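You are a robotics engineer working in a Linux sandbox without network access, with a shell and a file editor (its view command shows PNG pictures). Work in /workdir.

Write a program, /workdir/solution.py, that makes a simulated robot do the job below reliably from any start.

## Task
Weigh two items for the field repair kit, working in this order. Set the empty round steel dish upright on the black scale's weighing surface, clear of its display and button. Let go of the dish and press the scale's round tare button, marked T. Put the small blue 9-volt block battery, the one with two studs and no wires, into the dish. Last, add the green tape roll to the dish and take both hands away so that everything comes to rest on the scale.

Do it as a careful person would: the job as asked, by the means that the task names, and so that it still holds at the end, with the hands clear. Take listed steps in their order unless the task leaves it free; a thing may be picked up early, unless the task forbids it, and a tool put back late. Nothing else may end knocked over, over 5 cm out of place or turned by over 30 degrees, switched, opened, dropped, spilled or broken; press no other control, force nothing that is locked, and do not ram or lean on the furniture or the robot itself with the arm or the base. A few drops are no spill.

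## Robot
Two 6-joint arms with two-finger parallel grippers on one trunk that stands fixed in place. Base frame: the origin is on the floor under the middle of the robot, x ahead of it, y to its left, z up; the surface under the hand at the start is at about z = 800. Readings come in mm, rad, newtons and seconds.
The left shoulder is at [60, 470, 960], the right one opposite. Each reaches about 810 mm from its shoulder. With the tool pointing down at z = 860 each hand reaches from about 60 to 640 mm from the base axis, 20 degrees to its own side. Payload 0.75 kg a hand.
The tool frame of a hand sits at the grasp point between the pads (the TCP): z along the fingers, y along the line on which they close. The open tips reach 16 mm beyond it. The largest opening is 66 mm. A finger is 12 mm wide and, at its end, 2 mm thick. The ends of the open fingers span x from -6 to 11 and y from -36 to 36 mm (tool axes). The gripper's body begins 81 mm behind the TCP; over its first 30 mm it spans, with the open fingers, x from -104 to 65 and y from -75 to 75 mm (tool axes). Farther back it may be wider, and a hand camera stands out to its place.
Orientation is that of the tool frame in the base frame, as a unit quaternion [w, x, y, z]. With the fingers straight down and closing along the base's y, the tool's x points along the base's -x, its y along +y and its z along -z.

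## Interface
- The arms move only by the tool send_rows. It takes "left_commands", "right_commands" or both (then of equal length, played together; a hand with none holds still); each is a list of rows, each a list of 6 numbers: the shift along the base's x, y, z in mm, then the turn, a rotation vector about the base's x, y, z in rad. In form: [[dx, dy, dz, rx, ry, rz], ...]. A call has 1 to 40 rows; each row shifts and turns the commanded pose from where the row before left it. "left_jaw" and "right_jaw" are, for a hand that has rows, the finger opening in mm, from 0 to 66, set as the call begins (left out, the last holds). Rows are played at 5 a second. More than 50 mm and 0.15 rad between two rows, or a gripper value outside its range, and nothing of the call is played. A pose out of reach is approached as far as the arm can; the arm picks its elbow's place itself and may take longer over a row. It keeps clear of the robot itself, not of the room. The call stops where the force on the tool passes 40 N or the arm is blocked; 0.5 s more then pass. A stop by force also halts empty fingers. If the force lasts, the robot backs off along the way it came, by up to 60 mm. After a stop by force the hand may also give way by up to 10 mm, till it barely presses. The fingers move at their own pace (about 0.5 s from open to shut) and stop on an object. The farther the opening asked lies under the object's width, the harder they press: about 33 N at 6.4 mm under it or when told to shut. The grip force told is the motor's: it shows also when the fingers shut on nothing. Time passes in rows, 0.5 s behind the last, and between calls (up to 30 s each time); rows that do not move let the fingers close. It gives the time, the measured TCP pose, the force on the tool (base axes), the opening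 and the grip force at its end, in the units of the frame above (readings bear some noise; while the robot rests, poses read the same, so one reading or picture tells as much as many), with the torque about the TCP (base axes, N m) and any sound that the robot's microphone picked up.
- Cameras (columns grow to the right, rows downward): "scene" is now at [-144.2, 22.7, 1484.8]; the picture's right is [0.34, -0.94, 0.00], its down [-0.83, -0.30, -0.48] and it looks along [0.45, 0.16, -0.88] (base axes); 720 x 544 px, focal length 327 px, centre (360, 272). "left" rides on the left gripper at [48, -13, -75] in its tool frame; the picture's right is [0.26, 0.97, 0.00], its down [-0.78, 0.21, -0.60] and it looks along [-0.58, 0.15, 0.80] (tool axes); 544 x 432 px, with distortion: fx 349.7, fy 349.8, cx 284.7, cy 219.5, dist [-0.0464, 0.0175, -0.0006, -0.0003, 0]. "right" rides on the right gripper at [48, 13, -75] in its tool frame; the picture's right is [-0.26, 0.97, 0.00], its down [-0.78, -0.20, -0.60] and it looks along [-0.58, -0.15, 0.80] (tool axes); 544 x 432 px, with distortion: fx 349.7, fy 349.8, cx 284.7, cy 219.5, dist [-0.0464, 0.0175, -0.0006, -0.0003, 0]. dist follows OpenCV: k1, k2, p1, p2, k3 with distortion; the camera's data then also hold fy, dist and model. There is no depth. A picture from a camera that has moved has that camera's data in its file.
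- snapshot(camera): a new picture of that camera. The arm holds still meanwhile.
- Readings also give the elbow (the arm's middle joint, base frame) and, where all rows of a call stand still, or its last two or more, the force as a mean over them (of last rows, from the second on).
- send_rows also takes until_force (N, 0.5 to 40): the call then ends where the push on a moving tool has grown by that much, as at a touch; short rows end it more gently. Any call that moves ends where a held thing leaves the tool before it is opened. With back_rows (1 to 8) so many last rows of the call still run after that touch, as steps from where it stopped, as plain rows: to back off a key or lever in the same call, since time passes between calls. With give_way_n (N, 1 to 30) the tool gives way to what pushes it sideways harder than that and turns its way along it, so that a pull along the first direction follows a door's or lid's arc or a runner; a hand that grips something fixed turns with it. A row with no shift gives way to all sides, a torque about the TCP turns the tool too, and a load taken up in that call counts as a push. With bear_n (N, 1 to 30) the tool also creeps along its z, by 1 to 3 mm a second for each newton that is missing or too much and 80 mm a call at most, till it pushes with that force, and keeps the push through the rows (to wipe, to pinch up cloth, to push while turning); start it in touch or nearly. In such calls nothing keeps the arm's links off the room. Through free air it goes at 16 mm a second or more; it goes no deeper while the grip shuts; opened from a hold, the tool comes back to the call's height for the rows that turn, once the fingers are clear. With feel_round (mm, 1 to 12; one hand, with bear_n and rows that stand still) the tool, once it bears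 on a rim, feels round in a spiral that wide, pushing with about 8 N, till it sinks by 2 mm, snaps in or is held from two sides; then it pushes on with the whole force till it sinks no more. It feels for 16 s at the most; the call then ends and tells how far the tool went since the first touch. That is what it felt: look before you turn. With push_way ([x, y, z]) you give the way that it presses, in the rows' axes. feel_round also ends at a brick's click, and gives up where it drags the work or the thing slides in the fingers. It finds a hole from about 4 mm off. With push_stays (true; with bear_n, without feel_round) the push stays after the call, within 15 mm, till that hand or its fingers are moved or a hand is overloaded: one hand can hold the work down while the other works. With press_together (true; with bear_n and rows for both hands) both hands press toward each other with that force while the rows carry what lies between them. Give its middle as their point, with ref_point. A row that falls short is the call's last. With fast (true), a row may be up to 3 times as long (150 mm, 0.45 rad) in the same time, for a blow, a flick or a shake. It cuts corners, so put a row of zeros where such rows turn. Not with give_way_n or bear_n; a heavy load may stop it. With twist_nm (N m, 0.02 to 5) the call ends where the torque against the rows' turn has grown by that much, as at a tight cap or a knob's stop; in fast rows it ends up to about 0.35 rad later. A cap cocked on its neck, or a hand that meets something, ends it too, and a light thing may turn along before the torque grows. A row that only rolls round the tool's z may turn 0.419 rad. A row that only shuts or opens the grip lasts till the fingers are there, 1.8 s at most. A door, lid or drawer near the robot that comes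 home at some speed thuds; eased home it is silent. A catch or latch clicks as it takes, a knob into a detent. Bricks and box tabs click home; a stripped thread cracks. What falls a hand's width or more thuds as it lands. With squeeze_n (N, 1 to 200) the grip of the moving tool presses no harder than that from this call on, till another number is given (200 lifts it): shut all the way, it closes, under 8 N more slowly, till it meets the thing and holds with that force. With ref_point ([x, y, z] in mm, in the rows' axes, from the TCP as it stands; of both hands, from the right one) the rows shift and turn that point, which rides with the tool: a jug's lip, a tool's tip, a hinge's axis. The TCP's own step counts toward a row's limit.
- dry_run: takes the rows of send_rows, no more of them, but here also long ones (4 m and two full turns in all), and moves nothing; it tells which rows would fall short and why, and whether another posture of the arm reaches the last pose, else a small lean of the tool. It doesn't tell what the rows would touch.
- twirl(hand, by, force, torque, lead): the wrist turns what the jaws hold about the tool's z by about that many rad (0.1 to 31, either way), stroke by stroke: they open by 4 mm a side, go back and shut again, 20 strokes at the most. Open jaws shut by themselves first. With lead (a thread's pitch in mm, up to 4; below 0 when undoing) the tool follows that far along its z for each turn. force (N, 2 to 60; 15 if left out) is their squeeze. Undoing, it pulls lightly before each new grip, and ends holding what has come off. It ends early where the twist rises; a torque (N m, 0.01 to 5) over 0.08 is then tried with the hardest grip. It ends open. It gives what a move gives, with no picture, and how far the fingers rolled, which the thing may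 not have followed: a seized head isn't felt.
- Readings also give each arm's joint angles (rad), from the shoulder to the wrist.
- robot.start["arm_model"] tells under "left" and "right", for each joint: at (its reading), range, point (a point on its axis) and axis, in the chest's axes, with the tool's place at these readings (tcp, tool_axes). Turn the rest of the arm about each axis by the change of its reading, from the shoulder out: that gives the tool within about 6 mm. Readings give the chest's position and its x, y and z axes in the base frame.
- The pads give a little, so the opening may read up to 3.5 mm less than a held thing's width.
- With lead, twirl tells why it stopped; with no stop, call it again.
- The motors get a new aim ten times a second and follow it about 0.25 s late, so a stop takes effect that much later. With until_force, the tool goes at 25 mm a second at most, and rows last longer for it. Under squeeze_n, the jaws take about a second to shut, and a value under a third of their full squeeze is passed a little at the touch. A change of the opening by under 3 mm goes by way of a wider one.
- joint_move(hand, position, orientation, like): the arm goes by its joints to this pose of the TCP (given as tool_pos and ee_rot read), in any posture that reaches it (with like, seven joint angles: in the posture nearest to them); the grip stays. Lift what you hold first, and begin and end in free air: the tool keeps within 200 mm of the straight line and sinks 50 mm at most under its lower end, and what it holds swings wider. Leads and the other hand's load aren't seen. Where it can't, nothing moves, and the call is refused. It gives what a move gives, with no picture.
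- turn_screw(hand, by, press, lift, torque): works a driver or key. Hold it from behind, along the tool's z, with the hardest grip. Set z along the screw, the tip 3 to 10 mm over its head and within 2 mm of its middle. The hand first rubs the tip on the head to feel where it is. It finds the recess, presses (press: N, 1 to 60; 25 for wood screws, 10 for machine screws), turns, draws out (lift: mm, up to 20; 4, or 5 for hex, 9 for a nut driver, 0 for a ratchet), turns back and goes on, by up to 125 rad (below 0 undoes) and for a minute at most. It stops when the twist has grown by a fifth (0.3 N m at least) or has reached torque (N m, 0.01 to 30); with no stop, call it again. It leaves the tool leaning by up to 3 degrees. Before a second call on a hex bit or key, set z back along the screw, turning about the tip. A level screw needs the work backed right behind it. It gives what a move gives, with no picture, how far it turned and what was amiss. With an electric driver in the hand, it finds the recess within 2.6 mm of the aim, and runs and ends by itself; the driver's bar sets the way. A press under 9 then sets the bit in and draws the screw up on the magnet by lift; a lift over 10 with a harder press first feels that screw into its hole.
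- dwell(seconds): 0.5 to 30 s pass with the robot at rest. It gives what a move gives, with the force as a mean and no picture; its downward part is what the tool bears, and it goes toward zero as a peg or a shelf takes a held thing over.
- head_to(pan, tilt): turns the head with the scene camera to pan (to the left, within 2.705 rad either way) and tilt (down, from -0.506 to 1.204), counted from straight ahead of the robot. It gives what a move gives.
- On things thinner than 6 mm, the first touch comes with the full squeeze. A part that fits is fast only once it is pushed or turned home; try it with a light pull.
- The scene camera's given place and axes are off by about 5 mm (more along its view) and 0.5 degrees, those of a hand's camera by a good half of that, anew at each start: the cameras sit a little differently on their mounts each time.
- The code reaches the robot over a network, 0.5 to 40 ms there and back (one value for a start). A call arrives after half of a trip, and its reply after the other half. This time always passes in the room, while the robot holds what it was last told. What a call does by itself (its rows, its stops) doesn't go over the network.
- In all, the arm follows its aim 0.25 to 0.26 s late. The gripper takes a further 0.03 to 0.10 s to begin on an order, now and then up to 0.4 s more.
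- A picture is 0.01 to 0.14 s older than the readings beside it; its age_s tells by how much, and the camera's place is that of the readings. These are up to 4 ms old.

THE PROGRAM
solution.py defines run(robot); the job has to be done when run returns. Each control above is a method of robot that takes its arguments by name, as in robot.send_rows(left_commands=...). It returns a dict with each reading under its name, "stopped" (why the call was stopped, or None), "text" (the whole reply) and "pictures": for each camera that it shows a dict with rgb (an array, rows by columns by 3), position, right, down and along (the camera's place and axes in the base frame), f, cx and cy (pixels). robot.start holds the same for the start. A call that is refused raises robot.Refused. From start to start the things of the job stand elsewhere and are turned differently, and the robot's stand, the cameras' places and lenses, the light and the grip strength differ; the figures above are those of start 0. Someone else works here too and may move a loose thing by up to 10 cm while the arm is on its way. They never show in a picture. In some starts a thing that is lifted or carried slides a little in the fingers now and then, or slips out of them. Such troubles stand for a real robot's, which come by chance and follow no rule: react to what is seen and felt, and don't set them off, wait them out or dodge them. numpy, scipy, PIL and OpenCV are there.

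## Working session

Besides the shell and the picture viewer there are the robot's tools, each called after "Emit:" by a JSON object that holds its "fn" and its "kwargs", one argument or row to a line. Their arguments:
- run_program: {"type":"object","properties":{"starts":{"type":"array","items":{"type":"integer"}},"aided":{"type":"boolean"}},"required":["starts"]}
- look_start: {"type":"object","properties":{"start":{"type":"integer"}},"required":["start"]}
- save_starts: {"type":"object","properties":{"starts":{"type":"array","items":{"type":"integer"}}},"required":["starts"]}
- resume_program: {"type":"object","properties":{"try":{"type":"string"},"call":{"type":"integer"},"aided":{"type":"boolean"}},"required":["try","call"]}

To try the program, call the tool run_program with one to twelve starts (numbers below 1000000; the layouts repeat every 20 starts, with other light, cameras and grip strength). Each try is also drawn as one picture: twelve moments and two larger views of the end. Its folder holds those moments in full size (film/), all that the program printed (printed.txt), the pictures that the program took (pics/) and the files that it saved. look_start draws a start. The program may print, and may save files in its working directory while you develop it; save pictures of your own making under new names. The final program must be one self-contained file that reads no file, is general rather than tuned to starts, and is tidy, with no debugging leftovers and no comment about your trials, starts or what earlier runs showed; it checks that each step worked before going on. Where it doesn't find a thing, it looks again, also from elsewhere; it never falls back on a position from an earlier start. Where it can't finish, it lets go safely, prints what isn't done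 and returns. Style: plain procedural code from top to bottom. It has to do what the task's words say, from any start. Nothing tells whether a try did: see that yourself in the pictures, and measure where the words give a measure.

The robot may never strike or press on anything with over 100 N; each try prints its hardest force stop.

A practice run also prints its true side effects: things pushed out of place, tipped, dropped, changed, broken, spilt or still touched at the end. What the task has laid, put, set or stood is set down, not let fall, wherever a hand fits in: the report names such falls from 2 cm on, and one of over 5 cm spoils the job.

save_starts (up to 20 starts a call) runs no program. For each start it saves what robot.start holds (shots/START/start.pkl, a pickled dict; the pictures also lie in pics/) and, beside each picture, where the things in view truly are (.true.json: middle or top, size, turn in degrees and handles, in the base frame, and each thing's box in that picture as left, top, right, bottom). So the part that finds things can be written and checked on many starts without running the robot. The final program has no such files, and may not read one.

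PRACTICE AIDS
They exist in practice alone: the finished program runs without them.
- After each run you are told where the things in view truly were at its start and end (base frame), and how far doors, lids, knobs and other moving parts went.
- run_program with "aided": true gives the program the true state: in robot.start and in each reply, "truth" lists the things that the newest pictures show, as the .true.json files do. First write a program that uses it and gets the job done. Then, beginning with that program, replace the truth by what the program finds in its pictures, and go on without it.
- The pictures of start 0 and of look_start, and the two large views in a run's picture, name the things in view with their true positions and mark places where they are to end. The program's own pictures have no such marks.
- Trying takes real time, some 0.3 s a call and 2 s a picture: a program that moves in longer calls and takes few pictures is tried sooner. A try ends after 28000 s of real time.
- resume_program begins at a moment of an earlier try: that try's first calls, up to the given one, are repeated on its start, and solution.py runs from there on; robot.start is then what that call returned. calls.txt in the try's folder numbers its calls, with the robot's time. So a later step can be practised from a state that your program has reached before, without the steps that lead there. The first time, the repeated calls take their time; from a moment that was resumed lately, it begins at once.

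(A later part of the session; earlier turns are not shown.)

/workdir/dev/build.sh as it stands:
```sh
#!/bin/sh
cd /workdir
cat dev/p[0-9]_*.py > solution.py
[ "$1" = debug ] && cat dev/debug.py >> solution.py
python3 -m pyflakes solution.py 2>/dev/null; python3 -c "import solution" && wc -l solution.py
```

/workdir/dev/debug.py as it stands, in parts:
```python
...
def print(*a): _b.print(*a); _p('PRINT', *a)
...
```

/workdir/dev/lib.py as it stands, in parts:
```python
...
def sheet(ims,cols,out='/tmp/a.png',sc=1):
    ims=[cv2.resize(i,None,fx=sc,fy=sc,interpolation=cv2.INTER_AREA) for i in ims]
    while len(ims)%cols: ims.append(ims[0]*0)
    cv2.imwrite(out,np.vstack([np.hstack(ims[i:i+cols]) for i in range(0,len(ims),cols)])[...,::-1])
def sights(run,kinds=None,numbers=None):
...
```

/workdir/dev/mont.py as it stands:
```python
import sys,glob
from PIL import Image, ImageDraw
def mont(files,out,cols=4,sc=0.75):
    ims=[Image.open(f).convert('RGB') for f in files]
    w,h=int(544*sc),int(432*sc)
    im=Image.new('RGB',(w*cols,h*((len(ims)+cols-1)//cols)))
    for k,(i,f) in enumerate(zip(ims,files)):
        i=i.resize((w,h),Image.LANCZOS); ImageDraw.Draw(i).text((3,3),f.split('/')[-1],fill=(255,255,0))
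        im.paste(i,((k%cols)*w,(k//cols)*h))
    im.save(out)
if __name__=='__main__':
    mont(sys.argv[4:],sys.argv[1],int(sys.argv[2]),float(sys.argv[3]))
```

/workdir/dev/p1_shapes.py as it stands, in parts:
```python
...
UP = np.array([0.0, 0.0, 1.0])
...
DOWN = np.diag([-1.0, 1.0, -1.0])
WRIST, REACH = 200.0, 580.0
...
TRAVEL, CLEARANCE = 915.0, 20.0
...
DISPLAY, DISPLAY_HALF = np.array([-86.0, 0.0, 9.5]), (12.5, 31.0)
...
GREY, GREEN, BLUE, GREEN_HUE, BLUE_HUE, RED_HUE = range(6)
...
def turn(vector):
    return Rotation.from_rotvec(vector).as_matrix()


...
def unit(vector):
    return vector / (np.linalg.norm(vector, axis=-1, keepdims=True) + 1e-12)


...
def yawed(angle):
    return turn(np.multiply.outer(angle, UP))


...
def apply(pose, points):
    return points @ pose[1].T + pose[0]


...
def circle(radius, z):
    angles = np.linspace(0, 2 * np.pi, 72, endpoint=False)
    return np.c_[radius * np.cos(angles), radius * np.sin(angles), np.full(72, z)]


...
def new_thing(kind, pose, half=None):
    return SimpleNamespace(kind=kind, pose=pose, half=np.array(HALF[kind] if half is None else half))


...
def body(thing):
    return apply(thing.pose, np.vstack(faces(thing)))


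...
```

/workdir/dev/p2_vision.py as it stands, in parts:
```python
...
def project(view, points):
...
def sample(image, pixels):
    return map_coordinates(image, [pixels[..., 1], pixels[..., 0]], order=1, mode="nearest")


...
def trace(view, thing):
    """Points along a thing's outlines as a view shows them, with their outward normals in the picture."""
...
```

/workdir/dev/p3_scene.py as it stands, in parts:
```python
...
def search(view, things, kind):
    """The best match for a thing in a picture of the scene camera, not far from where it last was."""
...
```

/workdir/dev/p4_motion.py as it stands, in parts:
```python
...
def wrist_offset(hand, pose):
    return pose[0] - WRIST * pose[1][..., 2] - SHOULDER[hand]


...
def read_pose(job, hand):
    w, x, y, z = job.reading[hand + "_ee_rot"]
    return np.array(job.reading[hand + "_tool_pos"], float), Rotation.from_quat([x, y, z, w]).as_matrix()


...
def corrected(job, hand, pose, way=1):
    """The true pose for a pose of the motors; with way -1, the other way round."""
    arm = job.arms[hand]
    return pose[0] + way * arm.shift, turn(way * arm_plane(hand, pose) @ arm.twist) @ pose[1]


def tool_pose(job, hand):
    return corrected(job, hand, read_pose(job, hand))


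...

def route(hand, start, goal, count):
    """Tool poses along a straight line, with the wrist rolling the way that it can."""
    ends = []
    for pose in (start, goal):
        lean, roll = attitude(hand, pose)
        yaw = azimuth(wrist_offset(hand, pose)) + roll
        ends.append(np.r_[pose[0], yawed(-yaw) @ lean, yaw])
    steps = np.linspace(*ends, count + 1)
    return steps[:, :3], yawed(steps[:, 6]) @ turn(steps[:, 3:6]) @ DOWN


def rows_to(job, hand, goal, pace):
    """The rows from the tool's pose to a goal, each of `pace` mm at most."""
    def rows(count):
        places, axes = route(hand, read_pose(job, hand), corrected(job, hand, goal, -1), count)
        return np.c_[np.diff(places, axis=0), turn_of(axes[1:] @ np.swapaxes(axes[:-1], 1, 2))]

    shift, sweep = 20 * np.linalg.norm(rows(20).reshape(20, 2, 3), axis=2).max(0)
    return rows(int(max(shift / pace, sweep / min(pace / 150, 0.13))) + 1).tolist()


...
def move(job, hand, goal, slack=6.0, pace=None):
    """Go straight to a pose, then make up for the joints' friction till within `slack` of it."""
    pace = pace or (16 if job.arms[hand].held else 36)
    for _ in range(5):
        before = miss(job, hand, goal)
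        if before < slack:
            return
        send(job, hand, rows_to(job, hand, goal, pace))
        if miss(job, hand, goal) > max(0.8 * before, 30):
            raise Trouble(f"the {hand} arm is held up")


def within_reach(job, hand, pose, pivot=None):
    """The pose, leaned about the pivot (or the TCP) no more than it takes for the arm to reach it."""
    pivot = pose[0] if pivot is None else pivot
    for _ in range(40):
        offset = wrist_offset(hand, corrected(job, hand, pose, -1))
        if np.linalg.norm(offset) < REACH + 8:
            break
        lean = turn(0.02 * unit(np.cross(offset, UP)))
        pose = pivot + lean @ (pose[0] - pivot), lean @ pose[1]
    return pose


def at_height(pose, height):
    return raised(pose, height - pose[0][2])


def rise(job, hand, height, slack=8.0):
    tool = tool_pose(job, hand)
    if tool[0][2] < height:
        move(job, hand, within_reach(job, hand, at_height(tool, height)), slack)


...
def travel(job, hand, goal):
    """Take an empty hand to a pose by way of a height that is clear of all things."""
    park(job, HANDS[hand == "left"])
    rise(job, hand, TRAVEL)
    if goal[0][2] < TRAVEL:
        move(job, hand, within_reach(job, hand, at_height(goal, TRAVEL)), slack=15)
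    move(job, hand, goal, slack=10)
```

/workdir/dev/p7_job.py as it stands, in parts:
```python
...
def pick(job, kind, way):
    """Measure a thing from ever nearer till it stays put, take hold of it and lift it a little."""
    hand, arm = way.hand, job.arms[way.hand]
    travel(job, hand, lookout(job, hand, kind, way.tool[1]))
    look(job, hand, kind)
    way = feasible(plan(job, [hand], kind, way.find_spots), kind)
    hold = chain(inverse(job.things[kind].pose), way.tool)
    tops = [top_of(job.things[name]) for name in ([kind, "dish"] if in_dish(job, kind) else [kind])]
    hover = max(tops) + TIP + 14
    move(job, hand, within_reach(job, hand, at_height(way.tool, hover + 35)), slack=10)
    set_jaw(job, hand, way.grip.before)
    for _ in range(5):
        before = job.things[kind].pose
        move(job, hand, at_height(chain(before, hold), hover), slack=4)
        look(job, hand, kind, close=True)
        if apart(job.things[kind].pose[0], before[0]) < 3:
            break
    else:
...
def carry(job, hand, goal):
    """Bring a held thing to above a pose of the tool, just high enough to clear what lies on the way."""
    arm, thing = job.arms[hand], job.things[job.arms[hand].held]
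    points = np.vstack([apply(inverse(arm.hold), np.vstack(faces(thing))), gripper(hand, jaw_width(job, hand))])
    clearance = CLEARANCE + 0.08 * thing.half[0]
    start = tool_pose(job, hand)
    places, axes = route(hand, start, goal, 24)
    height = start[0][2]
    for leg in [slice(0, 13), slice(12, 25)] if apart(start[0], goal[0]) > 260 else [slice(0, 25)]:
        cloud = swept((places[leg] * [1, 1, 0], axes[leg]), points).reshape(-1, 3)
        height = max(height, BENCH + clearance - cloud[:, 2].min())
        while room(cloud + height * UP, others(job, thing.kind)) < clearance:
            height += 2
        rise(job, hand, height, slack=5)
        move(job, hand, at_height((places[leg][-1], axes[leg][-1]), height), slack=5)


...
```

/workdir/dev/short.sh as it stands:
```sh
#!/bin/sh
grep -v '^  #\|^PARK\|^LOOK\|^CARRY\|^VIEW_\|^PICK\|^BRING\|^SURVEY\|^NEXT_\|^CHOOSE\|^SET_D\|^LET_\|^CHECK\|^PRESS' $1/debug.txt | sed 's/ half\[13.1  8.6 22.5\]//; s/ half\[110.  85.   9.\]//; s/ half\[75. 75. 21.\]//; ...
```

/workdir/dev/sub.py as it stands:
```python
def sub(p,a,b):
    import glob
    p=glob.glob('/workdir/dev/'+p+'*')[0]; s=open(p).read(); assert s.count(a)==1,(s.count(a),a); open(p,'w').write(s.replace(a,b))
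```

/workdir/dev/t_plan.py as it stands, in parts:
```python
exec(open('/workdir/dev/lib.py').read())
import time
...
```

```bash
cd /workdir; python3 - <<'E'
exec(open('dev/sub.py').read())
s=open('dev/p4_motion.py').read()
a=s.index('def within_reach'); b=s.index('def at_height')
s=s[:a]+s[b:]
s=s.replace('''def route(hand, start, goal, count):
    """Tool poses along a straight line, with the wrist rolling the way that it can."""
    ends = []
    for pose in (start, goal):
''','''def within_reach(job, hand, pose, pivot=None):
    """The pose, leaned about the pivot (or the TCP) no more than it takes for the arm to reach it."""
    for _ in range(15):
        offset = wrist_offset(hand, corrected(job, hand, pose, -1))
        excess = np.clip(np.linalg.norm(offset, axis=-1, keepdims=True) - REACH - 8, 0, 40)
        lean = turn(excess / 500 * unit(np.cross(offset, UP)))
        pose = pose[0] if pivot is None else pivot + lean @ (pose[0] - pivot), lean @ pose[1]
    return pose


def route(job, hand, goal, count):
    """Tool poses along a straight line to a goal, with the wrist rolling the way that it can."""
    ends = []
    for pose in (tool_pose(job, hand), goal):
''')
s=s.replace('''    return steps[:, :3], yawed(steps[:, 6]) @ turn(steps[:, 3:6]) @ DOWN
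''','''    return within_reach(job, hand, (steps[:, :3], yawed(steps[:, 6]) @ turn(steps[:, 3:6]) @ DOWN))
''')
s=s.replace('''        places, axes = route(hand, read_pose(job, hand), corrected(job, hand, goal, -1), count)
''','''        places, axes = corrected(job, hand, route(job, hand, goal, count), -1)
''')
s=s.replace('''    shift, sweep = 20 * np.linalg.norm(rows(20).reshape(20, 2, 3), axis=2).max(0)
''','''    shift, sweep = 40 * np.linalg.norm(rows(40).reshape(40, 2, 3), axis=2).max(0)
''')
s=s.replace('''    pace = pace or (16 if job.arms[hand].held else 36)
    for _ in range(5):''','''    goal, pace = within_reach(job, hand, goal), pace or (16 if job.arms[hand].held else 36)
    for _ in range(5):''')
s=s.replace("move(job, hand, within_reach(job, hand, at_height(tool, height)), slack)","move(job, hand, at_height(tool, height), slack)")
s=s.replace("move(job, hand, within_reach(job, hand, at_height(goal, TRAVEL)), slack=15)","move(job, hand, at_height(goal, TRAVEL), slack=15)")
open('dev/p4_motion.py','w').write(s)
sub('p7_','route(hand, start, goal, 24)','route(job, hand, goal, 24)')
sub('p7_','move(job, hand, within_reach(job, hand, at_height(way.tool, hover + 35)), slack=10)','move(job, hand, at_height(way.tool, hover + 35), slack=10)')
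E
cat > dev/brief.py <<'E'
import sys,glob,re,pickle,numpy as np
for d in sorted(sum([glob.glob(f'/workdir/runs/{a}*') for a in sys.argv[1:]],[])):
    out=[]; low={}; F=0
    for l in open(d+'/debug.txt'):
        if l.startswith('WAY'): w=l.split(); out.append(f"{w[1][:2]}{w[2][0].upper()}{'>' if w[3][0]=='r' else ''}")
        elif l.startswith('GLYPHS'): out.append(l.split()[1])
        elif l.startswith('PRESS'): out.append('T')
        elif l.startswith('PRINT Try') or l.startswith('PRINT While') or l.startswith('PRINT Not'): out.append('['+l[6:].replace('Trying again, as ','').strip()[:70]+']')
        elif l.startswith('SEE'):
            k=l.split()[4]; q=float(re.search(r' q([\d.]+)',l)[1])
            if q<low.get(k,(9,))[0]: low[k]=(q,l.split()[1])
        elif l.startswith('  #'):
            F=max(F,np.linalg.norm(eval(re.search(r'F(\[[^]]*\])',l)[1])))
            if l.rstrip().endswith("']"): out.append('{'+l[l.rindex("['"):].strip()[2:60]+'}')
    print(d.split('/')[-1],' '.join(out),'|',' '.join(f'{k[:2]}{q:.2f}@{n}' for k,(q,n) in low.items()),f'F{F:.0f}')
E
dev/build.sh debug
```

```text
1165 solution.py
```

Emit:
{"fn": "run_program", "kwargs": {
  "starts": [2,4,5,6,7,8],
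  "aided": true
}}

```text
start 2: the program ran to its end; ended at 305 s after 196 calls; force stops 0; side effects: none; picture: runs/009_start2/film.png
truly, at the start (base frame, mm): parts dish middle [480.0, 94.0, 821.0], turned -67.0 degrees; parts scale pan top [448.0, -150.0, 818.0], turned -90.0 degrees; parts scale tare button middle [344.0, -205.0, 819.0], slid to -0.0 (shut 0.0, open 2.0); block battery middle [385.0, 300.0, 824.0], turned 96.0 degrees; insulating tape middle [528.0, 245.0, 809.0], turned -100.0 degrees; parts scale middle [430.0, -150.0, 809.0], turned -90.0 degrees; M3 screw middle [615.0, 486.0, 803.0], turned -160.0 degrees; clear balance plug middle [716.0, 76.0, 848.0], turned -151.0 degrees; M3 screw middle [649.0, 509.0, 803.0], turned -50.0 degrees; black sleeved pack cable middle [704.0, 38.0, 834.0]; red balance lead middle [721.0, 50.0, 845.0]; black shrink sleeve middle [695.0, 480.0, 802.0], turned 10.0 degrees; LED strip offcut middle [694.0, 38.0, 804.0]
truly, at the end (base frame, mm): parts dish middle [446.0, -144.0, 839.0], turned -145.0 degrees; parts scale pan top [448.0, -150.0, 818.0], turned -90.0 degrees; parts scale tare button middle [344.0, -205.0, 819.0], slid to -0.0 (shut 0.0, open 2.0); block battery middle [480.0, -122.0, 856.0], turned 120.0 degrees; insulating tape middle [424.0, -139.0, 841.0], turned -133.0 degrees; bare spare frame middle [635.0, -604.0, 801.0], turned -70.0 degrees; flux brush middle [629.0, 600.0, 805.0], turned -10.0 degrees; purple pasted board middle [615.0, 715.0, 806.0], turned -98.0 degrees; bare spare frame middle [634.0, -730.0, 801.0], turned -20.0 degrees; blue heat-proof board middle [625.0, 780.0, 802.0], turned -90.0 degrees
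truly, parts that move: parts scale tare button slides from 0 (shut) to 2 (open) mm: -0 at the start, -0 to 2 on the way, -0 at the end
END calls 196 cpu 58

start 4: the program ran to its end; ended at 440 s after 308 calls; force stops 2, the hardest at 40 N; side effects: none; picture: runs/009_start4/film.png
truly, at the start (base frame, mm): parts dish middle [287.0, 84.0, 821.0], turned -93.0 degrees; parts scale pan top [398.0, -150.0, 818.0], turned -90.0 degrees; parts scale tare button middle [294.0, -205.0, 819.0], slid to -0.0 (shut 0.0, open 2.0); block battery middle [372.0, 213.0, 824.0], turned -163.0 degrees; insulating tape middle [413.0, 311.0, 809.0], turned 74.0 degrees; parts scale middle [380.0, -150.0, 809.0], turned -90.0 degrees; red battery plug middle [658.0, -59.0, 846.0], turned 162.0 degrees; black pack lead middle [674.0, -2.0, 851.0]; red pack lead middle [675.0, -2.0, 852.0]; purple battery pack middle [669.0, 5.0, 843.0], turned -88.0 degrees; black sleeved pack cable middle [654.0, 38.0, 834.0]; LED strip offcut middle [644.0, 38.0, 804.0]; axle carrier middle [676.0, 7.0, 823.0], turned -89.0 degrees; red balance lead middle [671.0, 50.0, 845.0]; clear balance plug middle [666.0, 76.0, 848.0], turned -151.0 degrees; sleeved voltage regulator middle [695.0, 5.0, 840.0], turned -90.0 degrees
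truly, at the end (base frame, mm): parts dish middle [404.0, -145.0, 839.0], turned -75.0 degrees; parts scale pan top [398.0, -150.0, 818.0], turned -90.0 degrees; parts scale tare button middle [294.0, -205.0, 819.0], slid to -0.0 (shut 0.0, open 2.0); block battery middle [375.0, -164.0, 856.0], turned 34.0 degrees; insulating tape middle [400.0, -123.0, 841.0], turned 96.0 degrees; bare spare frame middle [585.0, -604.0, 801.0], turned -70.0 degrees; flux brush middle [579.0, 600.0, 805.0], turned -10.0 degrees; purple pasted board middle [565.0, 715.0, 806.0], turned -98.0 degrees; bare spare frame middle [584.0, -730.0, 801.0], turned -20.0 degrees; black shrink sleeve middle [645.0, 480.0, 802.0], turned 10.0 degrees; yellow spare pack middle [670.0, -465.0, 808.0], turned 0.0 degrees; blue heat-proof board middle [575.0, 780.0, 802.0], turned -90.0 degrees
truly, parts that move: parts scale tare button slides from 0 (shut) to 2 (open) mm: -0 at the start, -0 to 2 on the way, -0 at the end
Trying again, as stopped in row 3 (right hand): the force on the tool passed its limit at 40 N (the readings are from after the stop); the commanded pose is now the measured one.
Trying again, as stopped in row 4 (right hand): the force on the tool passed its limit at 40 N (the readings are from after the stop); the commanded pose is now the measured one.
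END calls 308 cpu 78

start 5: the program ran to its end; ended at 420 s after 242 calls; force stops 0; side effects: none; picture: runs/009_start5/film.png
truly, at the start (base frame, mm): parts dish middle [351.0, 44.0, 821.0], turned -15.0 degrees; parts scale pan top [398.0, -150.0, 818.0], turned -90.0 degrees; parts scale tare button middle [294.0, -205.0, 819.0], slid to -0.0 (shut 0.0, open 2.0); block battery middle [354.0, 343.0, 824.0], turned 56.0 degrees; insulating tape middle [435.0, 253.0, 809.0], turned -72.0 degrees; parts scale middle [380.0, -150.0, 809.0], turned -90.0 degrees; red battery plug middle [658.0, -59.0, 846.0], turned 162.0 degrees; black pack lead middle [674.0, -2.0, 851.0]; red pack lead middle [675.0, -2.0, 852.0]; purple battery pack middle [669.0, 5.0, 843.0], turned -88.0 degrees; black sleeved pack cable middle [654.0, 38.0, 834.0]; LED strip offcut middle [644.0, 38.0, 804.0]; axle carrier middle [676.0, 7.0, 823.0], turned -89.0 degrees; red balance lead middle [671.0, 50.0, 845.0]; sleeved voltage regulator middle [695.0, 5.0, 840.0], turned -90.0 degrees; clear balance plug middle [666.0, 76.0, 848.0], turned -151.0 degrees
truly, at the end (base frame, mm): parts dish middle [397.0, -149.0, 839.0], turned -71.0 degrees; parts scale pan top [398.0, -150.0, 818.0], turned -90.0 degrees; parts scale tare button middle [294.0, -205.0, 819.0], slid to -0.0 (shut 0.0, open 2.0); block battery middle [359.0, -170.0, 856.0], turned 31.0 degrees; insulating tape middle [305.0, 9.0, 809.0], turned -87.0 degrees; bare spare frame middle [585.0, -604.0, 801.0], turned -70.0 degrees; flux brush middle [579.0, 600.0, 805.0], turned -10.0 degrees; purple pasted board middle [565.0, 715.0, 806.0], turned -98.0 degrees; bare spare frame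 middle [584.0, -730.0, 801.0], turned -20.0 degrees; blue heat-proof board middle [575.0, 780.0, 802.0], turned -90.0 degrees; yellow spare pack middle [670.0, -465.0, 808.0], turned 0.0 degrees
truly, parts that move: parts scale tare button slides from 0 (shut) to 2 (open) mm: -0 at the start, -0 to 2 on the way, -0 at the end
Trying again, as the scale is not where it was.
Trying again, as the scale shows no weight for the battery.
Trying again, as the scale shows no weight for the battery.
Trying again, as the scale shows no weight for the battery.
Trying again, as the scale shows no weight for the battery.
Trying again, as the scale shows no weight for the battery.
Trying again, as the scale shows no weight for the battery.
Trying again, as the scale shows no weight for the battery.
Trying again, as the scale shows no weight for the battery.
Not done: add the tape roll
END calls 242 cpu 118

start 6: the program ran to its end; ended at 336 s after 183 calls; force stops 0; side effects: none; picture: runs/009_start6/film.png
truly, at the start (base frame, mm): parts dish middle [428.0, 184.0, 821.0], turned 93.0 degrees; parts scale pan top [448.0, -50.0, 818.0], turned -90.0 degrees; parts scale tare button middle [344.0, -105.0, 819.0], slid to -0.0 (shut 0.0, open 2.0); block battery middle [314.0, 186.0, 824.0], turned -1.0 degrees; insulating tape middle [488.0, 409.0, 809.0], turned -59.0 degrees; parts scale middle [430.0, -50.0, 809.0], turned -90.0 degrees; red battery plug middle [708.0, 41.0, 846.0], turned 162.0 degrees; black pack lead middle [724.0, 97.0, 851.0]; red pack lead middle [725.0, 97.0, 852.0]; purple battery pack middle [719.0, 104.0, 843.0], turned -88.0 degrees; LED strip offcut middle [694.0, 138.0, 804.0]; axle carrier middle [726.0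, 107.0, 823.0], turned -89.0 degrees; clear balance plug middle [716.0, 176.0, 848.0], turned -151.0 degrees; sleeved voltage regulator middle [745.0, 105.0, 840.0], turned -90.0 degrees
truly, at the end (base frame, mm): parts dish middle [449.0, -50.0, 839.0], turned 132.0 degrees; parts scale pan top [448.0, -50.0, 818.0], turned -90.0 degrees; parts scale tare button middle [344.0, -105.0, 819.0], slid to -0.0 (shut 0.0, open 2.0); block battery middle [433.0, -20.0, 856.0], turned -61.0 degrees; insulating tape middle [371.0, 111.0, 809.0], turned -102.0 degrees; M3 screw middle [615.0, 586.0, 803.0], turned -160.0 degrees; bare spare frame middle [635.0, -504.0, 801.0], turned -70.0 degrees; bare spare frame middle [634.0, -630.0, 801.0], turned -20.0 degrees; M3 screw middle [649.0, 609.0, 803.0], turned -50.0 degrees
truly, parts that move: parts scale tare button slides from 0 (shut) to 2 (open) mm: -0 at the start, -0 to 1.8 on the way, -0 at the end; charger mode dial turns from -40 (shut) to 40 (open) degrees: -40 at the start, -40 to -40 on the way, -40 at the end
Trying again, as the scale shows no weight for the battery.
Trying again, as the scale shows no weight for the battery.
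Trying again, as the scale shows no weight for the battery.
Trying again, as there is no way to grasp the battery and put it down.
Trying again, as there is no way to grasp the battery and put it down.
Trying again, as there is no way to grasp the battery and put it down.
Trying again, as there is no way to grasp the battery and put it down.
Trying again, as there is no way to grasp the battery and put it down.
Trying again, as there is no way to grasp the battery and put it down.
Not done: put the battery into the dish; add the tape roll
END calls 183 cpu 88

start 7: the program ran to its end; ended at 345 s after 227 calls; force stops 0; side effects: none; picture: runs/009_start7/film.png
truly, at the start (base frame, mm): parts dish middle [380.0, 95.0, 821.0], turned -90.0 degrees; parts scale pan top [398.0, -100.0, 818.0], turned -90.0 degrees; parts scale tare button middle [294.0, -155.0, 819.0], slid to -0.0 (shut 0.0, open 2.0); block battery middle [256.0, 173.0, 824.0], turned -124.0 degrees; insulating tape middle [354.0, 254.0, 809.0], turned 92.0 degrees; parts scale middle [380.0, -100.0, 809.0], turned -90.0 degrees; clear balance plug middle [666.0, 126.0, 848.0], turned -151.0 degrees; black sleeved pack cable middle [654.0, 88.0, 834.0]; red balance lead middle [671.0, 100.0, 845.0]; LED strip offcut middle [644.0, 88.0, 804.0]; red battery plug middle [658.0, -9.0, 846.0], turned 162.0 degrees; purple battery pack middle [669.0, 55.0, 843.0], turned -88.0 degrees; black pack lead middle [674.0, 48.0, 851.0]; red pack lead middle [675.0, 48.0, 852.0]; axle carrier middle [676.0, 57.0, 823.0], turned -89.0 degrees; sleeved voltage regulator middle [695.0, 55.0, 840.0], turned -90.0 degrees
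truly, at the end (base frame, mm): parts dish middle [396.0, -98.0, 839.0], turned -171.0 degrees; parts scale pan top [398.0, -100.0, 818.0], turned -90.0 degrees; parts scale tare button middle [294.0, -155.0, 819.0], slid to -0.0 (shut 0.0, open 2.0); block battery middle [411.0, -64.0, 856.0], turned -119.0 degrees; insulating tape middle [397.0, -117.0, 841.0], turned 1.0 degrees; bare spare frame middle [585.0, -554.0, 801.0], turned -70.0 degrees; flux brush middle [579.0, 650.0, 805.0], turned -10.0 degrees; bare spare frame middle [584.0, -680.0, 801.0], turned -20.0 degrees; purple pasted board middle [565.0, 765.0, 806.0], turned -98.0 degrees
truly, parts that move: parts scale tare button slides from 0 (shut) to 2 (open) mm: -0 at the start, -0 to 2 on the way, -0 at the end
Trying again, as the fingers missed the dish.
END calls 227 cpu 68

start 8: the program ran to its end; ended at 330 s after 219 calls; force stops 0; side effects: none; picture: runs/009_start8/film.png
truly, at the start (base frame, mm): parts dish middle [400.0, 110.0, 821.0], turned 150.0 degrees; parts scale pan top [398.0, -100.0, 818.0], turned -90.0 degrees; parts scale tare button middle [294.0, -155.0, 819.0], slid to -0.0 (shut 0.0, open 2.0); block battery middle [420.0, 340.0, 824.0], turned -157.0 degrees; insulating tape middle [335.0, 290.0, 809.0], turned 44.0 degrees; parts scale middle [380.0, -100.0, 809.0], turned -90.0 degrees; red battery plug middle [658.0, -9.0, 846.0], turned 162.0 degrees; black pack lead middle [674.0, 47.0, 851.0]; red pack lead middle [675.0, 47.0, 852.0]; purple battery pack middle [669.0, 54.0, 843.0], turned -88.0 degrees; black sleeved pack cable middle [654.0, 87.0, 834.0]; LED strip offcut middle [644.0, 88.0, 804.0]; axle carrier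 middle [676.0, 57.0, 823.0], turned -89.0 degrees; red balance lead middle [671.0, 100.0, 845.0]; clear balance plug middle [666.0, 126.0, 848.0], turned -151.0 degrees; sleeved voltage regulator middle [695.0, 55.0, 840.0], turned -90.0 degrees
truly, at the end (base frame, mm): parts dish middle [393.0, -98.0, 839.0], turned 86.0 degrees; parts scale pan top [398.0, -100.0, 818.0], turned -90.0 degrees; parts scale tare button middle [294.0, -155.0, 819.0], slid to -0.0 (shut 0.0, open 2.0); block battery middle [411.0, -62.0, 856.0], turned 61.0 degrees; insulating tape middle [393.0, -118.0, 841.0], turned -46.0 degrees; bare spare frame middle [585.0, -554.0, 801.0], turned -70.0 degrees; flux brush middle [580.0, 650.0, 805.0], turned -10.0 degrees; bare spare frame middle [584.0, -680.0, 801.0], turned -20.0 degrees; purple pasted board middle [565.0, 765.0, 806.0], turned -98.0 degrees
truly, parts that move: parts scale tare button slides from 0 (shut) to 2 (open) mm: -0 at the start, -0 to 2 on the way, -0 at the end
Trying again, as the dish is not where it was.
END calls 219 cpu 62
```

```bash
cd /workdir; python3 dev/brief.py 009; grep -n -B9 -A7 "passed its limit" runs/009_start4/debug.txt | grep -v 'LOOK\|arm shift' | sed 's/  */ /g' | cut -c1-175 | head -48
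```

```text
009_start2 diR 4 T {heard: click']} 2 baL> 2 baR 3 taL> 3 taR 3 | sc0.85@8 di0.50@19 ba0.69@28 ta0.92@25 F36
009_start4 diR 4 T {heard: click']} 2 baL> 2 baR 3 taL> 3 taR [stopped in row 3 (right hand): the force on the tool passed its limit ] 3 taR [stopped in row 4 (right hand): the force on the tool passed its limit ] 3 taR 3 | sc0.76@8 di0.57@16 ba0.45@51 ta0.97@32 F29
009_start5 diR 3 diR 4 T [the scale is not where it was.] 3 T {heard: click']} 2 baL> 2 baR 2 [the scale shows no weight for the battery.] 3 taL> 2 [the scale shows no weight for the battery.] 2 [the scale shows no weight for the battery.] 2 [the scale shows no weight for the battery.] 2 [the scale shows no weight for the battery.] 2 [the scale shows no weight for the battery.] 2 [the scale shows no weight for the battery.] 2 [the scale shows no weight for the battery.] [Not done: add the tape roll] | sc0.43@13 di0.56@23 ba0.42@38 ta0.96@35 F31
009_start6 diL 3 T {heard: click']} 2 baL 2 [the scale shows no weight for the battery.] 3 taL> 2 [the scale shows no weight for the battery.] 2 [the scale shows no weight for the battery.] 3 [there is no way to grasp the battery and put it down.] 2 baR [there is no way to grasp the battery and put it down.] 3 [there is no way to grasp the battery and put it down.] 2 [there is no way to grasp the battery and put it down.] 2 [there is no way to grasp the battery and put it down.] 2 [there is no way to grasp the battery and put it down.] [Not done: put the battery into the dish; add the tape roll] | sc0.56@8 di0.63@14 ba0.56@26 ta0.98@23 F30
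009_start7 diR [the fingers missed the dish.] diR 4 T {heard: click']} 2 baL> 2 baR 3 taL> 3 taR 3 | sc0.65@12 di0.58@4 ba0.63@21 ta0.99@30 F32
009_start8 diL [the dish is not where it was.] diR 4 T {heard: click']} 2 baL> 2 baR 3 taL> 3 taR 3 | sc0.62@14 di0.08@3 ba0.73@23 ta0.92@36 F28
308- #191 t277.7 r n4 d[ 0. 0. 61.2] got[ 1.7 2.8 61.7] p[322.9, -0.1, 902.1] F[-1.8, -2.3, -8.2] w12.8 g33.6 
309- #192 t280.3 r n10 d[ 99.3 -122.1 -0.5] got[ 97.7 -117.2 8.2] p[420.6, -117.3, 910.3] F[6.7, 5.8, -5.0] w12.7 g32.8 
310- #193 t281.0 r n1 d[ 1.6 -4.9 -8.7] got[ 3.5 -5.8 -7.5] p[424.1, -123.1, 902.8] F[17.2, 14.7, -1.1] w12.7 g32.8 
311-CHECK_HOLD right
312-CHECK_DISH right
313-SEE 34 #194 right dish p[ 405.6 -153.6 838.5] d[-7.2 -4.5 -0. ] r[-0. 0. 0.] half[75. 75. 21.] s0.47 q0.78 v0.16 true [404.0, -145.0, 839.0] tilt 0 err[ 1.6 -8.6 -0.5]
314-SET_DOWN right .
315- #195 t282.9 r n6 d[ -1.9 0.9 -42.9] got[ 3.9 3.6 -12. ] p[428.0, -119.5, 890.8] F[12.6, 7.3, 20.1] w13.4 g33.0 
316- #196 t284.3 r n4 d[ -5.8 -2.7 -30.9] got[-3.1 0.1 -9.9] p[424.9, -119.4, 880.9] F[-6.4, -7.7, 27.2] w14.9 g32.3 
317: #197 t285.5 r n3 d[ -2.7 -2.8 -21. ] got[ 0.2 3. -2.4] p[425.1, -116.4, 878.5] F[12.2, 12.4, 5.6] w15.5 g32.9 stopped in row 3 (right hand): the force on the tool passed 
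318:PRINT Trying again, as stopped in row 3 (right hand): the force on the tool passed its limit at 40 N (the readings are from after the stop); the commanded pose is now the 
319- #198 t286.6 r n3 d[0. 0. 0.] got[0. 0. 0.2] p[425.1, -116.4, 878.7] F[11.5, 10.8, 5.8] w15.8 g32.3 
320-CARRY right .
321- #199 t287.6 r n2 d[ 0. 0. 24.] got[-3.2 -3.1 9.4] p[421.9, -119.5, 888.1] F[-3.6, -3.0, -7.8] w13.0 g32.5 
322- #200 t288.3 r n1 d[ 3.2 3.1 14.6] got[ 3.4 1.7 12.9] p[425.3, -117.8, 901.0] F[-1.6, -3.3, -9.1] w12.9 g32.8 
323- #201 t290.8 r n10 d[-105.2 113.2 1.7] got[-101.4 114.3 20.6] p[323.9, -3.5, 921.6] F[-11.2, -21.1, -4.0] w12.9 g32.9 
324- #202 t291.8 r n2 d[ -3.8 -1.1 -18.9] got[ -3.2 3.2 -13.5] p[320.7, -0.3, 908.1] F[2.3, 5.2, 5.6] w12.9 g33.3 
325- #203 t292.6 r n1 d[-0.6 -4.3 -5.4] got[ -2. -4.3 -10.6] p[318.7, -4.6, 897.5] F[4.6, 8.3, 3.7] w12.9 g33.1 
--
385- #242 t344.7 r n10 d[ 101.2 -115.8 1.2] got[ 100.8 -110.4 9.5] p[421.2, -119.7, 909.7] F[11.1, 11.2, -3.7] w12.4 g33.4 
386- #243 t345.4 r n1 d[ 0.4 -5.4 -8.3] got[ 1.8 -8.2 -7.3] p[423.0, -127.9, 902.4] F[17.2, 16.3, -0.3] w12.4 g33.5 
387-CHECK_HOLD right
388-CHECK_DISH right
389-SEE 41 #244 right dish p[ 407.7 -153.1 838.5] d[-4.6 -3.9 -0. ] r[-0. -0. -0.] half[75. 75. 21.] s0.49 q0.78 v0.19 true [404.0, -145.0, 839.0] tilt 0 err[ 3.7 -8.1 -0.5]
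390-SET_DOWN right .
391- #245 t346.4 r n1 d[-1.4 2.8 0. ] got[-1.6 2.3 -0.1] p[421.4, -125.6, 902.3] F[16.7, 13.5, -0.9] w12.4 g32.6 
392- #246 t348.2 r n6 d[ 0.2 0.5 -42.6] got[ 2.9 5.2 -15.9] p[424.3, -120.4, 886.4] F[11.5, 12.3, 14.9] w13.4 g32.7 
393- #247 t349.5 r n4 d[ -2.7 -4.7 -26.7] got[-0.7 0.5 -2.8] p[423.6, -119.9, 883.6] F[-7.6, -6.1, 26.8] w13.8 g33.1 
394: #248 t350.9 r n4 d[ -2. -5.2 -23.9] got[ 1.3 2.9 -1.6] p[424.9, -117.0, 882.0] F[0.1, 0.9, 1.4] w13.9 g33.6 stopped in row 4 (right hand): the force on the tool passed it
395:PRINT Trying again, as stopped in row 4 (right hand): the force on the tool passed its limit at 40 N (the readings are from after the stop); the commanded pose is now the 
396- #249 t352.0 r n3 d[0. 0. 0.] got[0. 0.2 0.3] p[424.9, -116.8, 882.3] F[3.5, 4.2, 2.5] w13.8 g32.7 
397-CARRY right .
398- #250 t353.0 r n2 d[ 0. 0. 22.] got[-3. -4. 6.2] p[421.9, -120.8, 888.5] F[-3.6, -3.6, -9.2] w13.1 g33.2 
399- #251 t353.9 r n2 d[ 3. 4. 15.8] got[ 3.7 3.9 14.1] p[425.6, -116.9, 902.6] F[-2.4, -2.5, -9.1] w13.1 g32.5 
400- #252 t356.4 r n10 d[-108.3 103.9 1.7] got[-104.4 105.6 22.2] p[321.2, -11.3, 924.8] F[-11.9, -23.1, -4.4] w13.1 g33.2 
401- #253 t357.4 r n2 d[ -3.9 -1.7 -20.5] got[ -4.3 2.3 -15. ] p[316.9, -9.0, 909.8] F[3.2, 6.0, 5.9] w13.1 g32.6 
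402- #254 t358.1 r n1 d[ 0.4 -4. -5.5] got[ 0.8 -4.7 -9.8] p[317.7, -13.7, 900.0] F[3.8, 8.4, 4.8] w13.1 g33.4 
```

```bash
cd /workdir; for s in 5 6; do grep -B4 "^GLYPHS 2" runs/009_start$s/debug.txt | grep "SEE.*scale" | cut -d' ' -f2 | tr '\n' ' '; echo; done; dev/short.sh runs/009_start5 | grep -B6 "scale is not"; dev/short.sh runs/009_start6 | grep -A12 "STEP battery" | tail -22
```

```text
17 22 27 36 39 42 45 48 51 54 
9 15 24 27 32 37 39 41 
 scene sc[373 -144 808]s0.64 di[390 -144 838]e[-7 6 -1]s0.73 ba[351 348 822]e[-3 5 -2]s0.67 ta[429 257 809]e[-6 4 0]s0.78
SEE 11 #81 right scale d[-0.2 5.8 -8.3] r[0.7 -0.8 0.9] s0.79 q1.00 v0.66 err[-7.6 11.6 -8.8] -> [-5.4 3.9 5.6] twist [-2.5 1.2 1.6]
SEE 12 #81 right dish d[0.1 -0.4 0.] r[0. -0. -0.] s0.83 q0.63 v1.00 err[-7. 6.1 -0.5]
GLYPHS 4
STEP tare t 115.4
SEE 13 #84 right scale d[2.8 0.5 0.] r[0. 0. -0.] s0.60 q0.43 v0.41 err[-4.5 6.3 -0.5]
PRINT Trying again, as the scale is not where it was.
STEP battery t 291.3
PRINT Trying again, as there is no way to grasp the battery and put it down.
 scene sc[442 -45 808]s0.63 di[462 -41 838]e[13 9 -1]s0.71 ta[384 117 809]e[13 6 0]s0.81 ba[732 -291 809]e[299 -271 -47]lyings0.68
SEE 37 #172 right scale d[0.4 0. 0.6] r[0.1 -0.4 0.1] s0.80 q1.00 v0.72 err[12.7 4.7 0.1] -> [14.5 6.9 5.2] twist [-2. 0.3 -1.3]
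SEE 38 #172 right dish d[-0.4 -4.7 0.] r[-0. -0. -0.] s0.82 q0.87 v1.00 err[12.7 4.4 -0.5]
GLYPHS 2
STEP battery t 305.1
PRINT Trying again, as there is no way to grasp the battery and put it down.
 scene sc[442 -45 808]s0.63 di[462 -41 838]e[13 9 -1]s0.70 ta[384 117 809]e[13 6 0]s0.81 ba[733 -291 809]e[300 -271 -47]lyings0.68
SEE 39 #177 right scale d[-0.4 0.7 -1.] r[-0.1 0.3 0.2] s0.79 q1.00 v0.70 err[11.9 5.3 -1.5] -> [13.5 6.2 5.5] twist [-2.3 0. -1.4]
SEE 40 #177 right dish d[-0.8 -4.5 0.] r[-0. -0. -0.] s0.82 q0.82 v1.00 err[12.5 4.3 -0.5]
GLYPHS 2
STEP battery t 318.1
PRINT Trying again, as there is no way to grasp the battery and put it down.
 scene sc[442 -45 808]s0.63 di[462 -41 838]e[13 9 -1]s0.70 ta[385 117 809]e[14 6 0]s0.81 ba[732 -291 809]e[299 -271 -47]lyings0.70
SEE 41 #182 right scale d[-0.2 -0.5 0.2] r[-0.1 -0.1 -0.1] s0.80 q1.00 v0.71 err[12.1 4.2 -0.3] -> [14. 6.1 5.5] twist [-2.2 0. -1.3]
SEE 42 #182 right dish d[-0.3 -4.5 0.] r[-0. -0. -0.] s0.84 q0.89 v1.00 err[12.8 4.3 -0.5]
GLYPHS 2
STEP battery t 331.4
PRINT Trying again, as there is no way to grasp the battery and put it down.
PRINT Not done: put the battery into the dish; add the tape roll
PRINT END calls 183 cpu 88
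```

```bash
cd /workdir; dev/short.sh runs/009_start4 | sed -n '/STEP tape/,$p' | grep -v 'SEE.*scale\|GLY' | cut -c1-150 | head -30; R=runs/009_start4; python3 dev/mont.py /tmp/a.png 3 0.8 $R/see031* $R/see034* $R/see038* runs/009_start5/see013* runs/009_start7/see004* runs/009_start8/see014*
```

```text
STEP tape t 204.2
WAY tape left relay_spots c0.6 lean0 [308. 6. 809.]
SEE 25 #144 left tape d[6.4 9.9 4.6] r[0.1 -0.1 -0.] s0.75 q1.00 v1.00 err[14.9 11.4 5.1] -> [10.4 8.8 1.6] twist [-1.7 1.4 -3.7]
SEE 26 #149 left tape d[-3.7 -4.3 -1.4] r[0.1 -0. 0.] s0.67 q1.00 v0.73 err[11. 6.9 -0.9] -> [10.4 8.8 2.9] twist [-1.8 1.4 -3.7]
SEE 27 #151 left tape d[-0.7 -1.2 0.1] r[0. -0. 0.] s0.65 q1.00 v0.73 err[10.3 5.6 0.6] -> [10.4 8.8 2.7] twist [-1.8 1.4 -3.7]
 scene sc[388 -154 809]s0.65 di[415 -151 839]e[11 -6 0]s0.73 ba[396 -165 854]e[15 -6 -2]s0.55 ta[307 3 809]e[8 -2 0]s0.88
SEE 29 #173 right dish d[-2.7 1.5 0.] r[0. -0. -0.] s0.93 q0.77 v1.00 err[8.8 -4. -0.5]
SEE 30 #173 right battery d[14.8 -32.3 -0.] r[0. 0. -2.9] half[22.5 13.1 8.6] s0.41 q0.49 v1.00 err[46.6 -22.3 -16.4]
STEP tape t 258.4
WAY tape right final_spots c1.0 lean6 [401. -129. 841.]
SEE 31 #175 right tape d[-3.7 -0.5 1.2] r[-0. 0. 0.] s0.77 q1.00 v1.00 err[4.4 -2.8 1.7] -> [3.4 -7.4 3.3] twist [2.1 0.3 1.9]
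SEE 32 #180 right tape d[-0.9 -3. 0.8] r[-0. 0.1 0.] s0.64 q0.97 v0.73 err[3.5 -5.8 1.3] -> [3.4 -7.4 2.5] twist [2. 0.3 1.9]
SEE 33 #181 right tape d[0. 1.3 2.1] r[-0. 0.1 0.] s0.69 q0.98 v0.74 err[3.6 -4.4 2.6] -> [3.4 -7.4 0.4] twist [2. 0.2 1.9]
SEE 34 #194 right dish d[-7.2 -4.5 -0.] r[-0. 0. 0.] s0.47 q0.78 v0.16 err[1.6 -8.6 -0.5]
PRINT Trying again, as stopped in row 3 (right hand): the force on the tool passed its limit at 40 N (the readings are from after the stop); the comma
 scene sc[388 -154 809]s0.65 di[415 -151 839]e[11 -6 0]s0.74 ba[392 -167 854]e[16 -5 -2]s0.58 ta[311 2 809]e[9 -2 0]s0.88
SEE 36 #219 right dish d[-3. 1.6 0.] r[0. -0. -0.] s0.93 q0.64 v1.00 err[8.3 -4.3 -0.5]
SEE 37 #219 right battery d[7.4 -36.6 0.] r[-0. 0. 10.1] half[22.5 13.1 8.6] s0.41 q0.49 v1.00 err[43.7 -23.8 -16.4]
STEP tape t 319.4
WAY tape right final_spots c1.8 lean0 [401. -129. 841.]
SEE 38 #221 right tape d[-3.3 -0.2 0.7] r[-0. -0. 0.] s0.81 q1.00 v1.00 err[5.5 -2.6 1.2] -> [2.9 -8. 4.4] twist [2. 0.2 2.]
SEE 39 #225 right tape d[-1.3 -3.6 1.1] r[-0. 0. 0.] s0.73 q1.00 v0.77 err[4.1 -6.2 1.6] -> [2.9 -8. 3.4] twist [2. 0.2 2.]
SEE 40 #230 right tape d[-0.1 0.6 2.6] r[-0. 0. -0.] s0.66 q0.99 v0.71 err[4.1 -5.6 3.1] -> [2.9 -8. 0.7] twist [2. 0.2 2.]
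SEE 41 #244 right dish d[-4.6 -3.9 -0.] r[-0. -0. -0.] s0.49 q0.78 v0.19 err[3.7 -8.1 -0.5]
PRINT Trying again, as stopped in row 4 (right hand): the force on the tool passed its limit at 40 N (the readings are from after the stop); the comma
 scene sc[388 -154 809]s0.65 di[415 -151 839]e[11 -5 0]s0.75 ba[388 -169 854]e[13 -5 -2]s0.59 ta[315 -2 809]e[9 -3 0]s0.88
SEE 43 #266 right dish d[-2.9 0.9 0.] r[-0. -0. -0.] s0.94 q0.70 v1.00 err[8. -4.5 -0.5]
SEE 44 #266 right battery d[14. -33.5 -0.] r[0. -0. -2.3] half[22.5 13.1 8.6] s0.41 q0.49 v1.00 err[51. -19.9 -16.4]
STEP tape t 380.7
WAY tape right final_spots c1.0 lean6 [400. -131. 841.]
```

View /tmp/a.png

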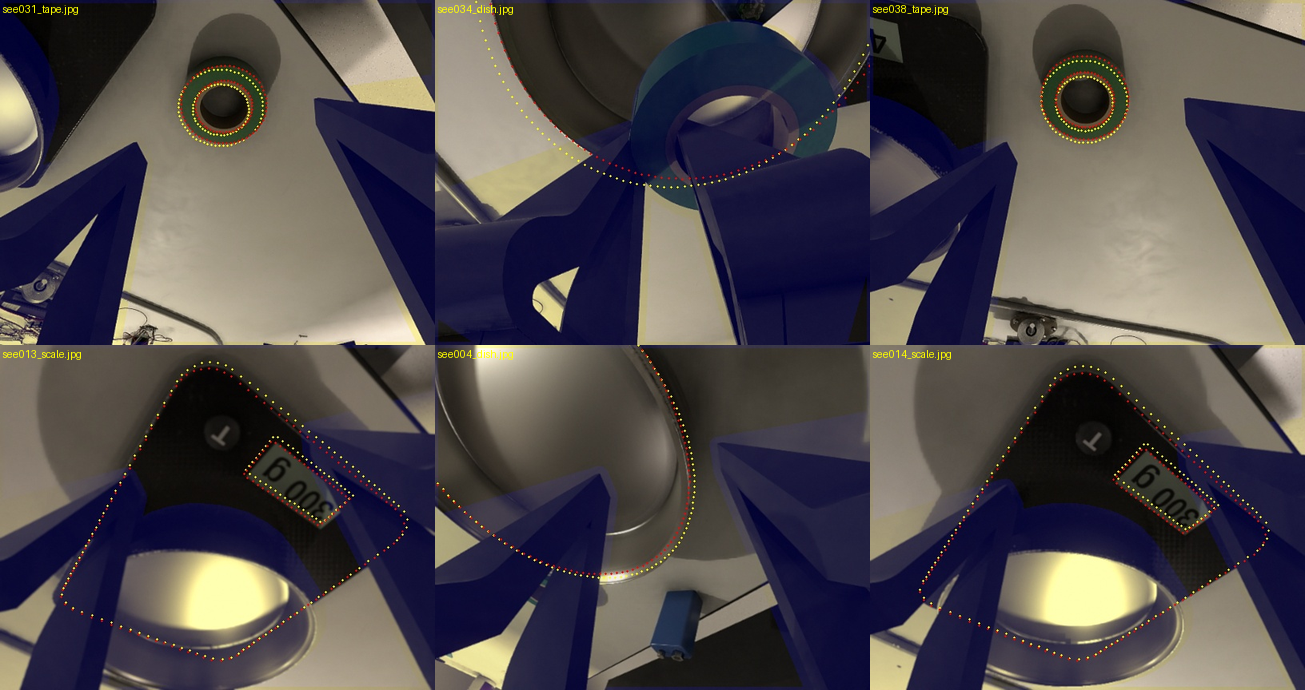

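```bash
cd /workdir; cat > /tmp/c.py <<'E'
exec(open('/workdir/dev/lib.py').read())
ims=[];D=[]
for run in sorted(glob.glob('runs/009*')):
    seenb=0
    for S in sights(run,['battery']):
        if len(S.args['shifts'])>1400 and abs(S.guesses[0].pose[0][2]-850)<15 and seenb<1+(run[-1]=='4'):
            seenb+=1
            d=new_thing('dish',(np.r_[S.guesses[0].pose[0][:2],839],np.eye(3)))
            u=project(S.view,body(d)); m=u.mean(0); h=np.ptp(u,axis=0).max()*.55; s=165/h; M=np.array([[s,0,165-s*m[0]],[0,s,165-s*m[1]]])
            o=cv2.warpAffine(S.rgb,M,(330,330),flags=cv2.INTER_CUBIC); o=(255*(o/255.)**.7).astype(np.uint8)
            for q in project(S.view,trace(S.view,S.seen).points)[::2]: cv2.circle(o,tuple(np.round((q-m)*s+165).astype(int).tolist()),1,(255,0,0),-1)
            cv2.putText(o,f"{run[-1]}:{S.n}",(3,14),0,.5,(255,255,0)); ims.append(o)
for run in sorted(glob.glob('runs/009*')):
    row=[]
    for S in sights(run,['scale']):
        if len(S.guesses)==3 and S.args['cam']=='right' and len(row)<6:
            x,y=np.meshgrid(np.arange(11,-11,-.3),np.arange(30,-30,-.3),indexing='ij')
            px=project(S.view,apply(S.seen.pose,DISPLAY+np.stack([x,y,0*x],-1)))
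            g=sample(S.view.signals[GREY],px); g=np.clip(g/np.percentile(g,80)*200,0,255).astype(np.uint8); row.append(np.pad(g,((2,2),(10,10))))
    D.append(np.hstack(row+[row[0]*0]*(6-len(row))))
D=np.vstack(D); sheet(ims,4); a=cv2.imread('/tmp/a.png'); cv2.imwrite('/tmp/a.png',np.vstack([a,cv2.cvtColor(D,cv2.COLOR_GRAY2BGR)]))
E
python3 /tmp/c.py
```

```text
(no output)
```

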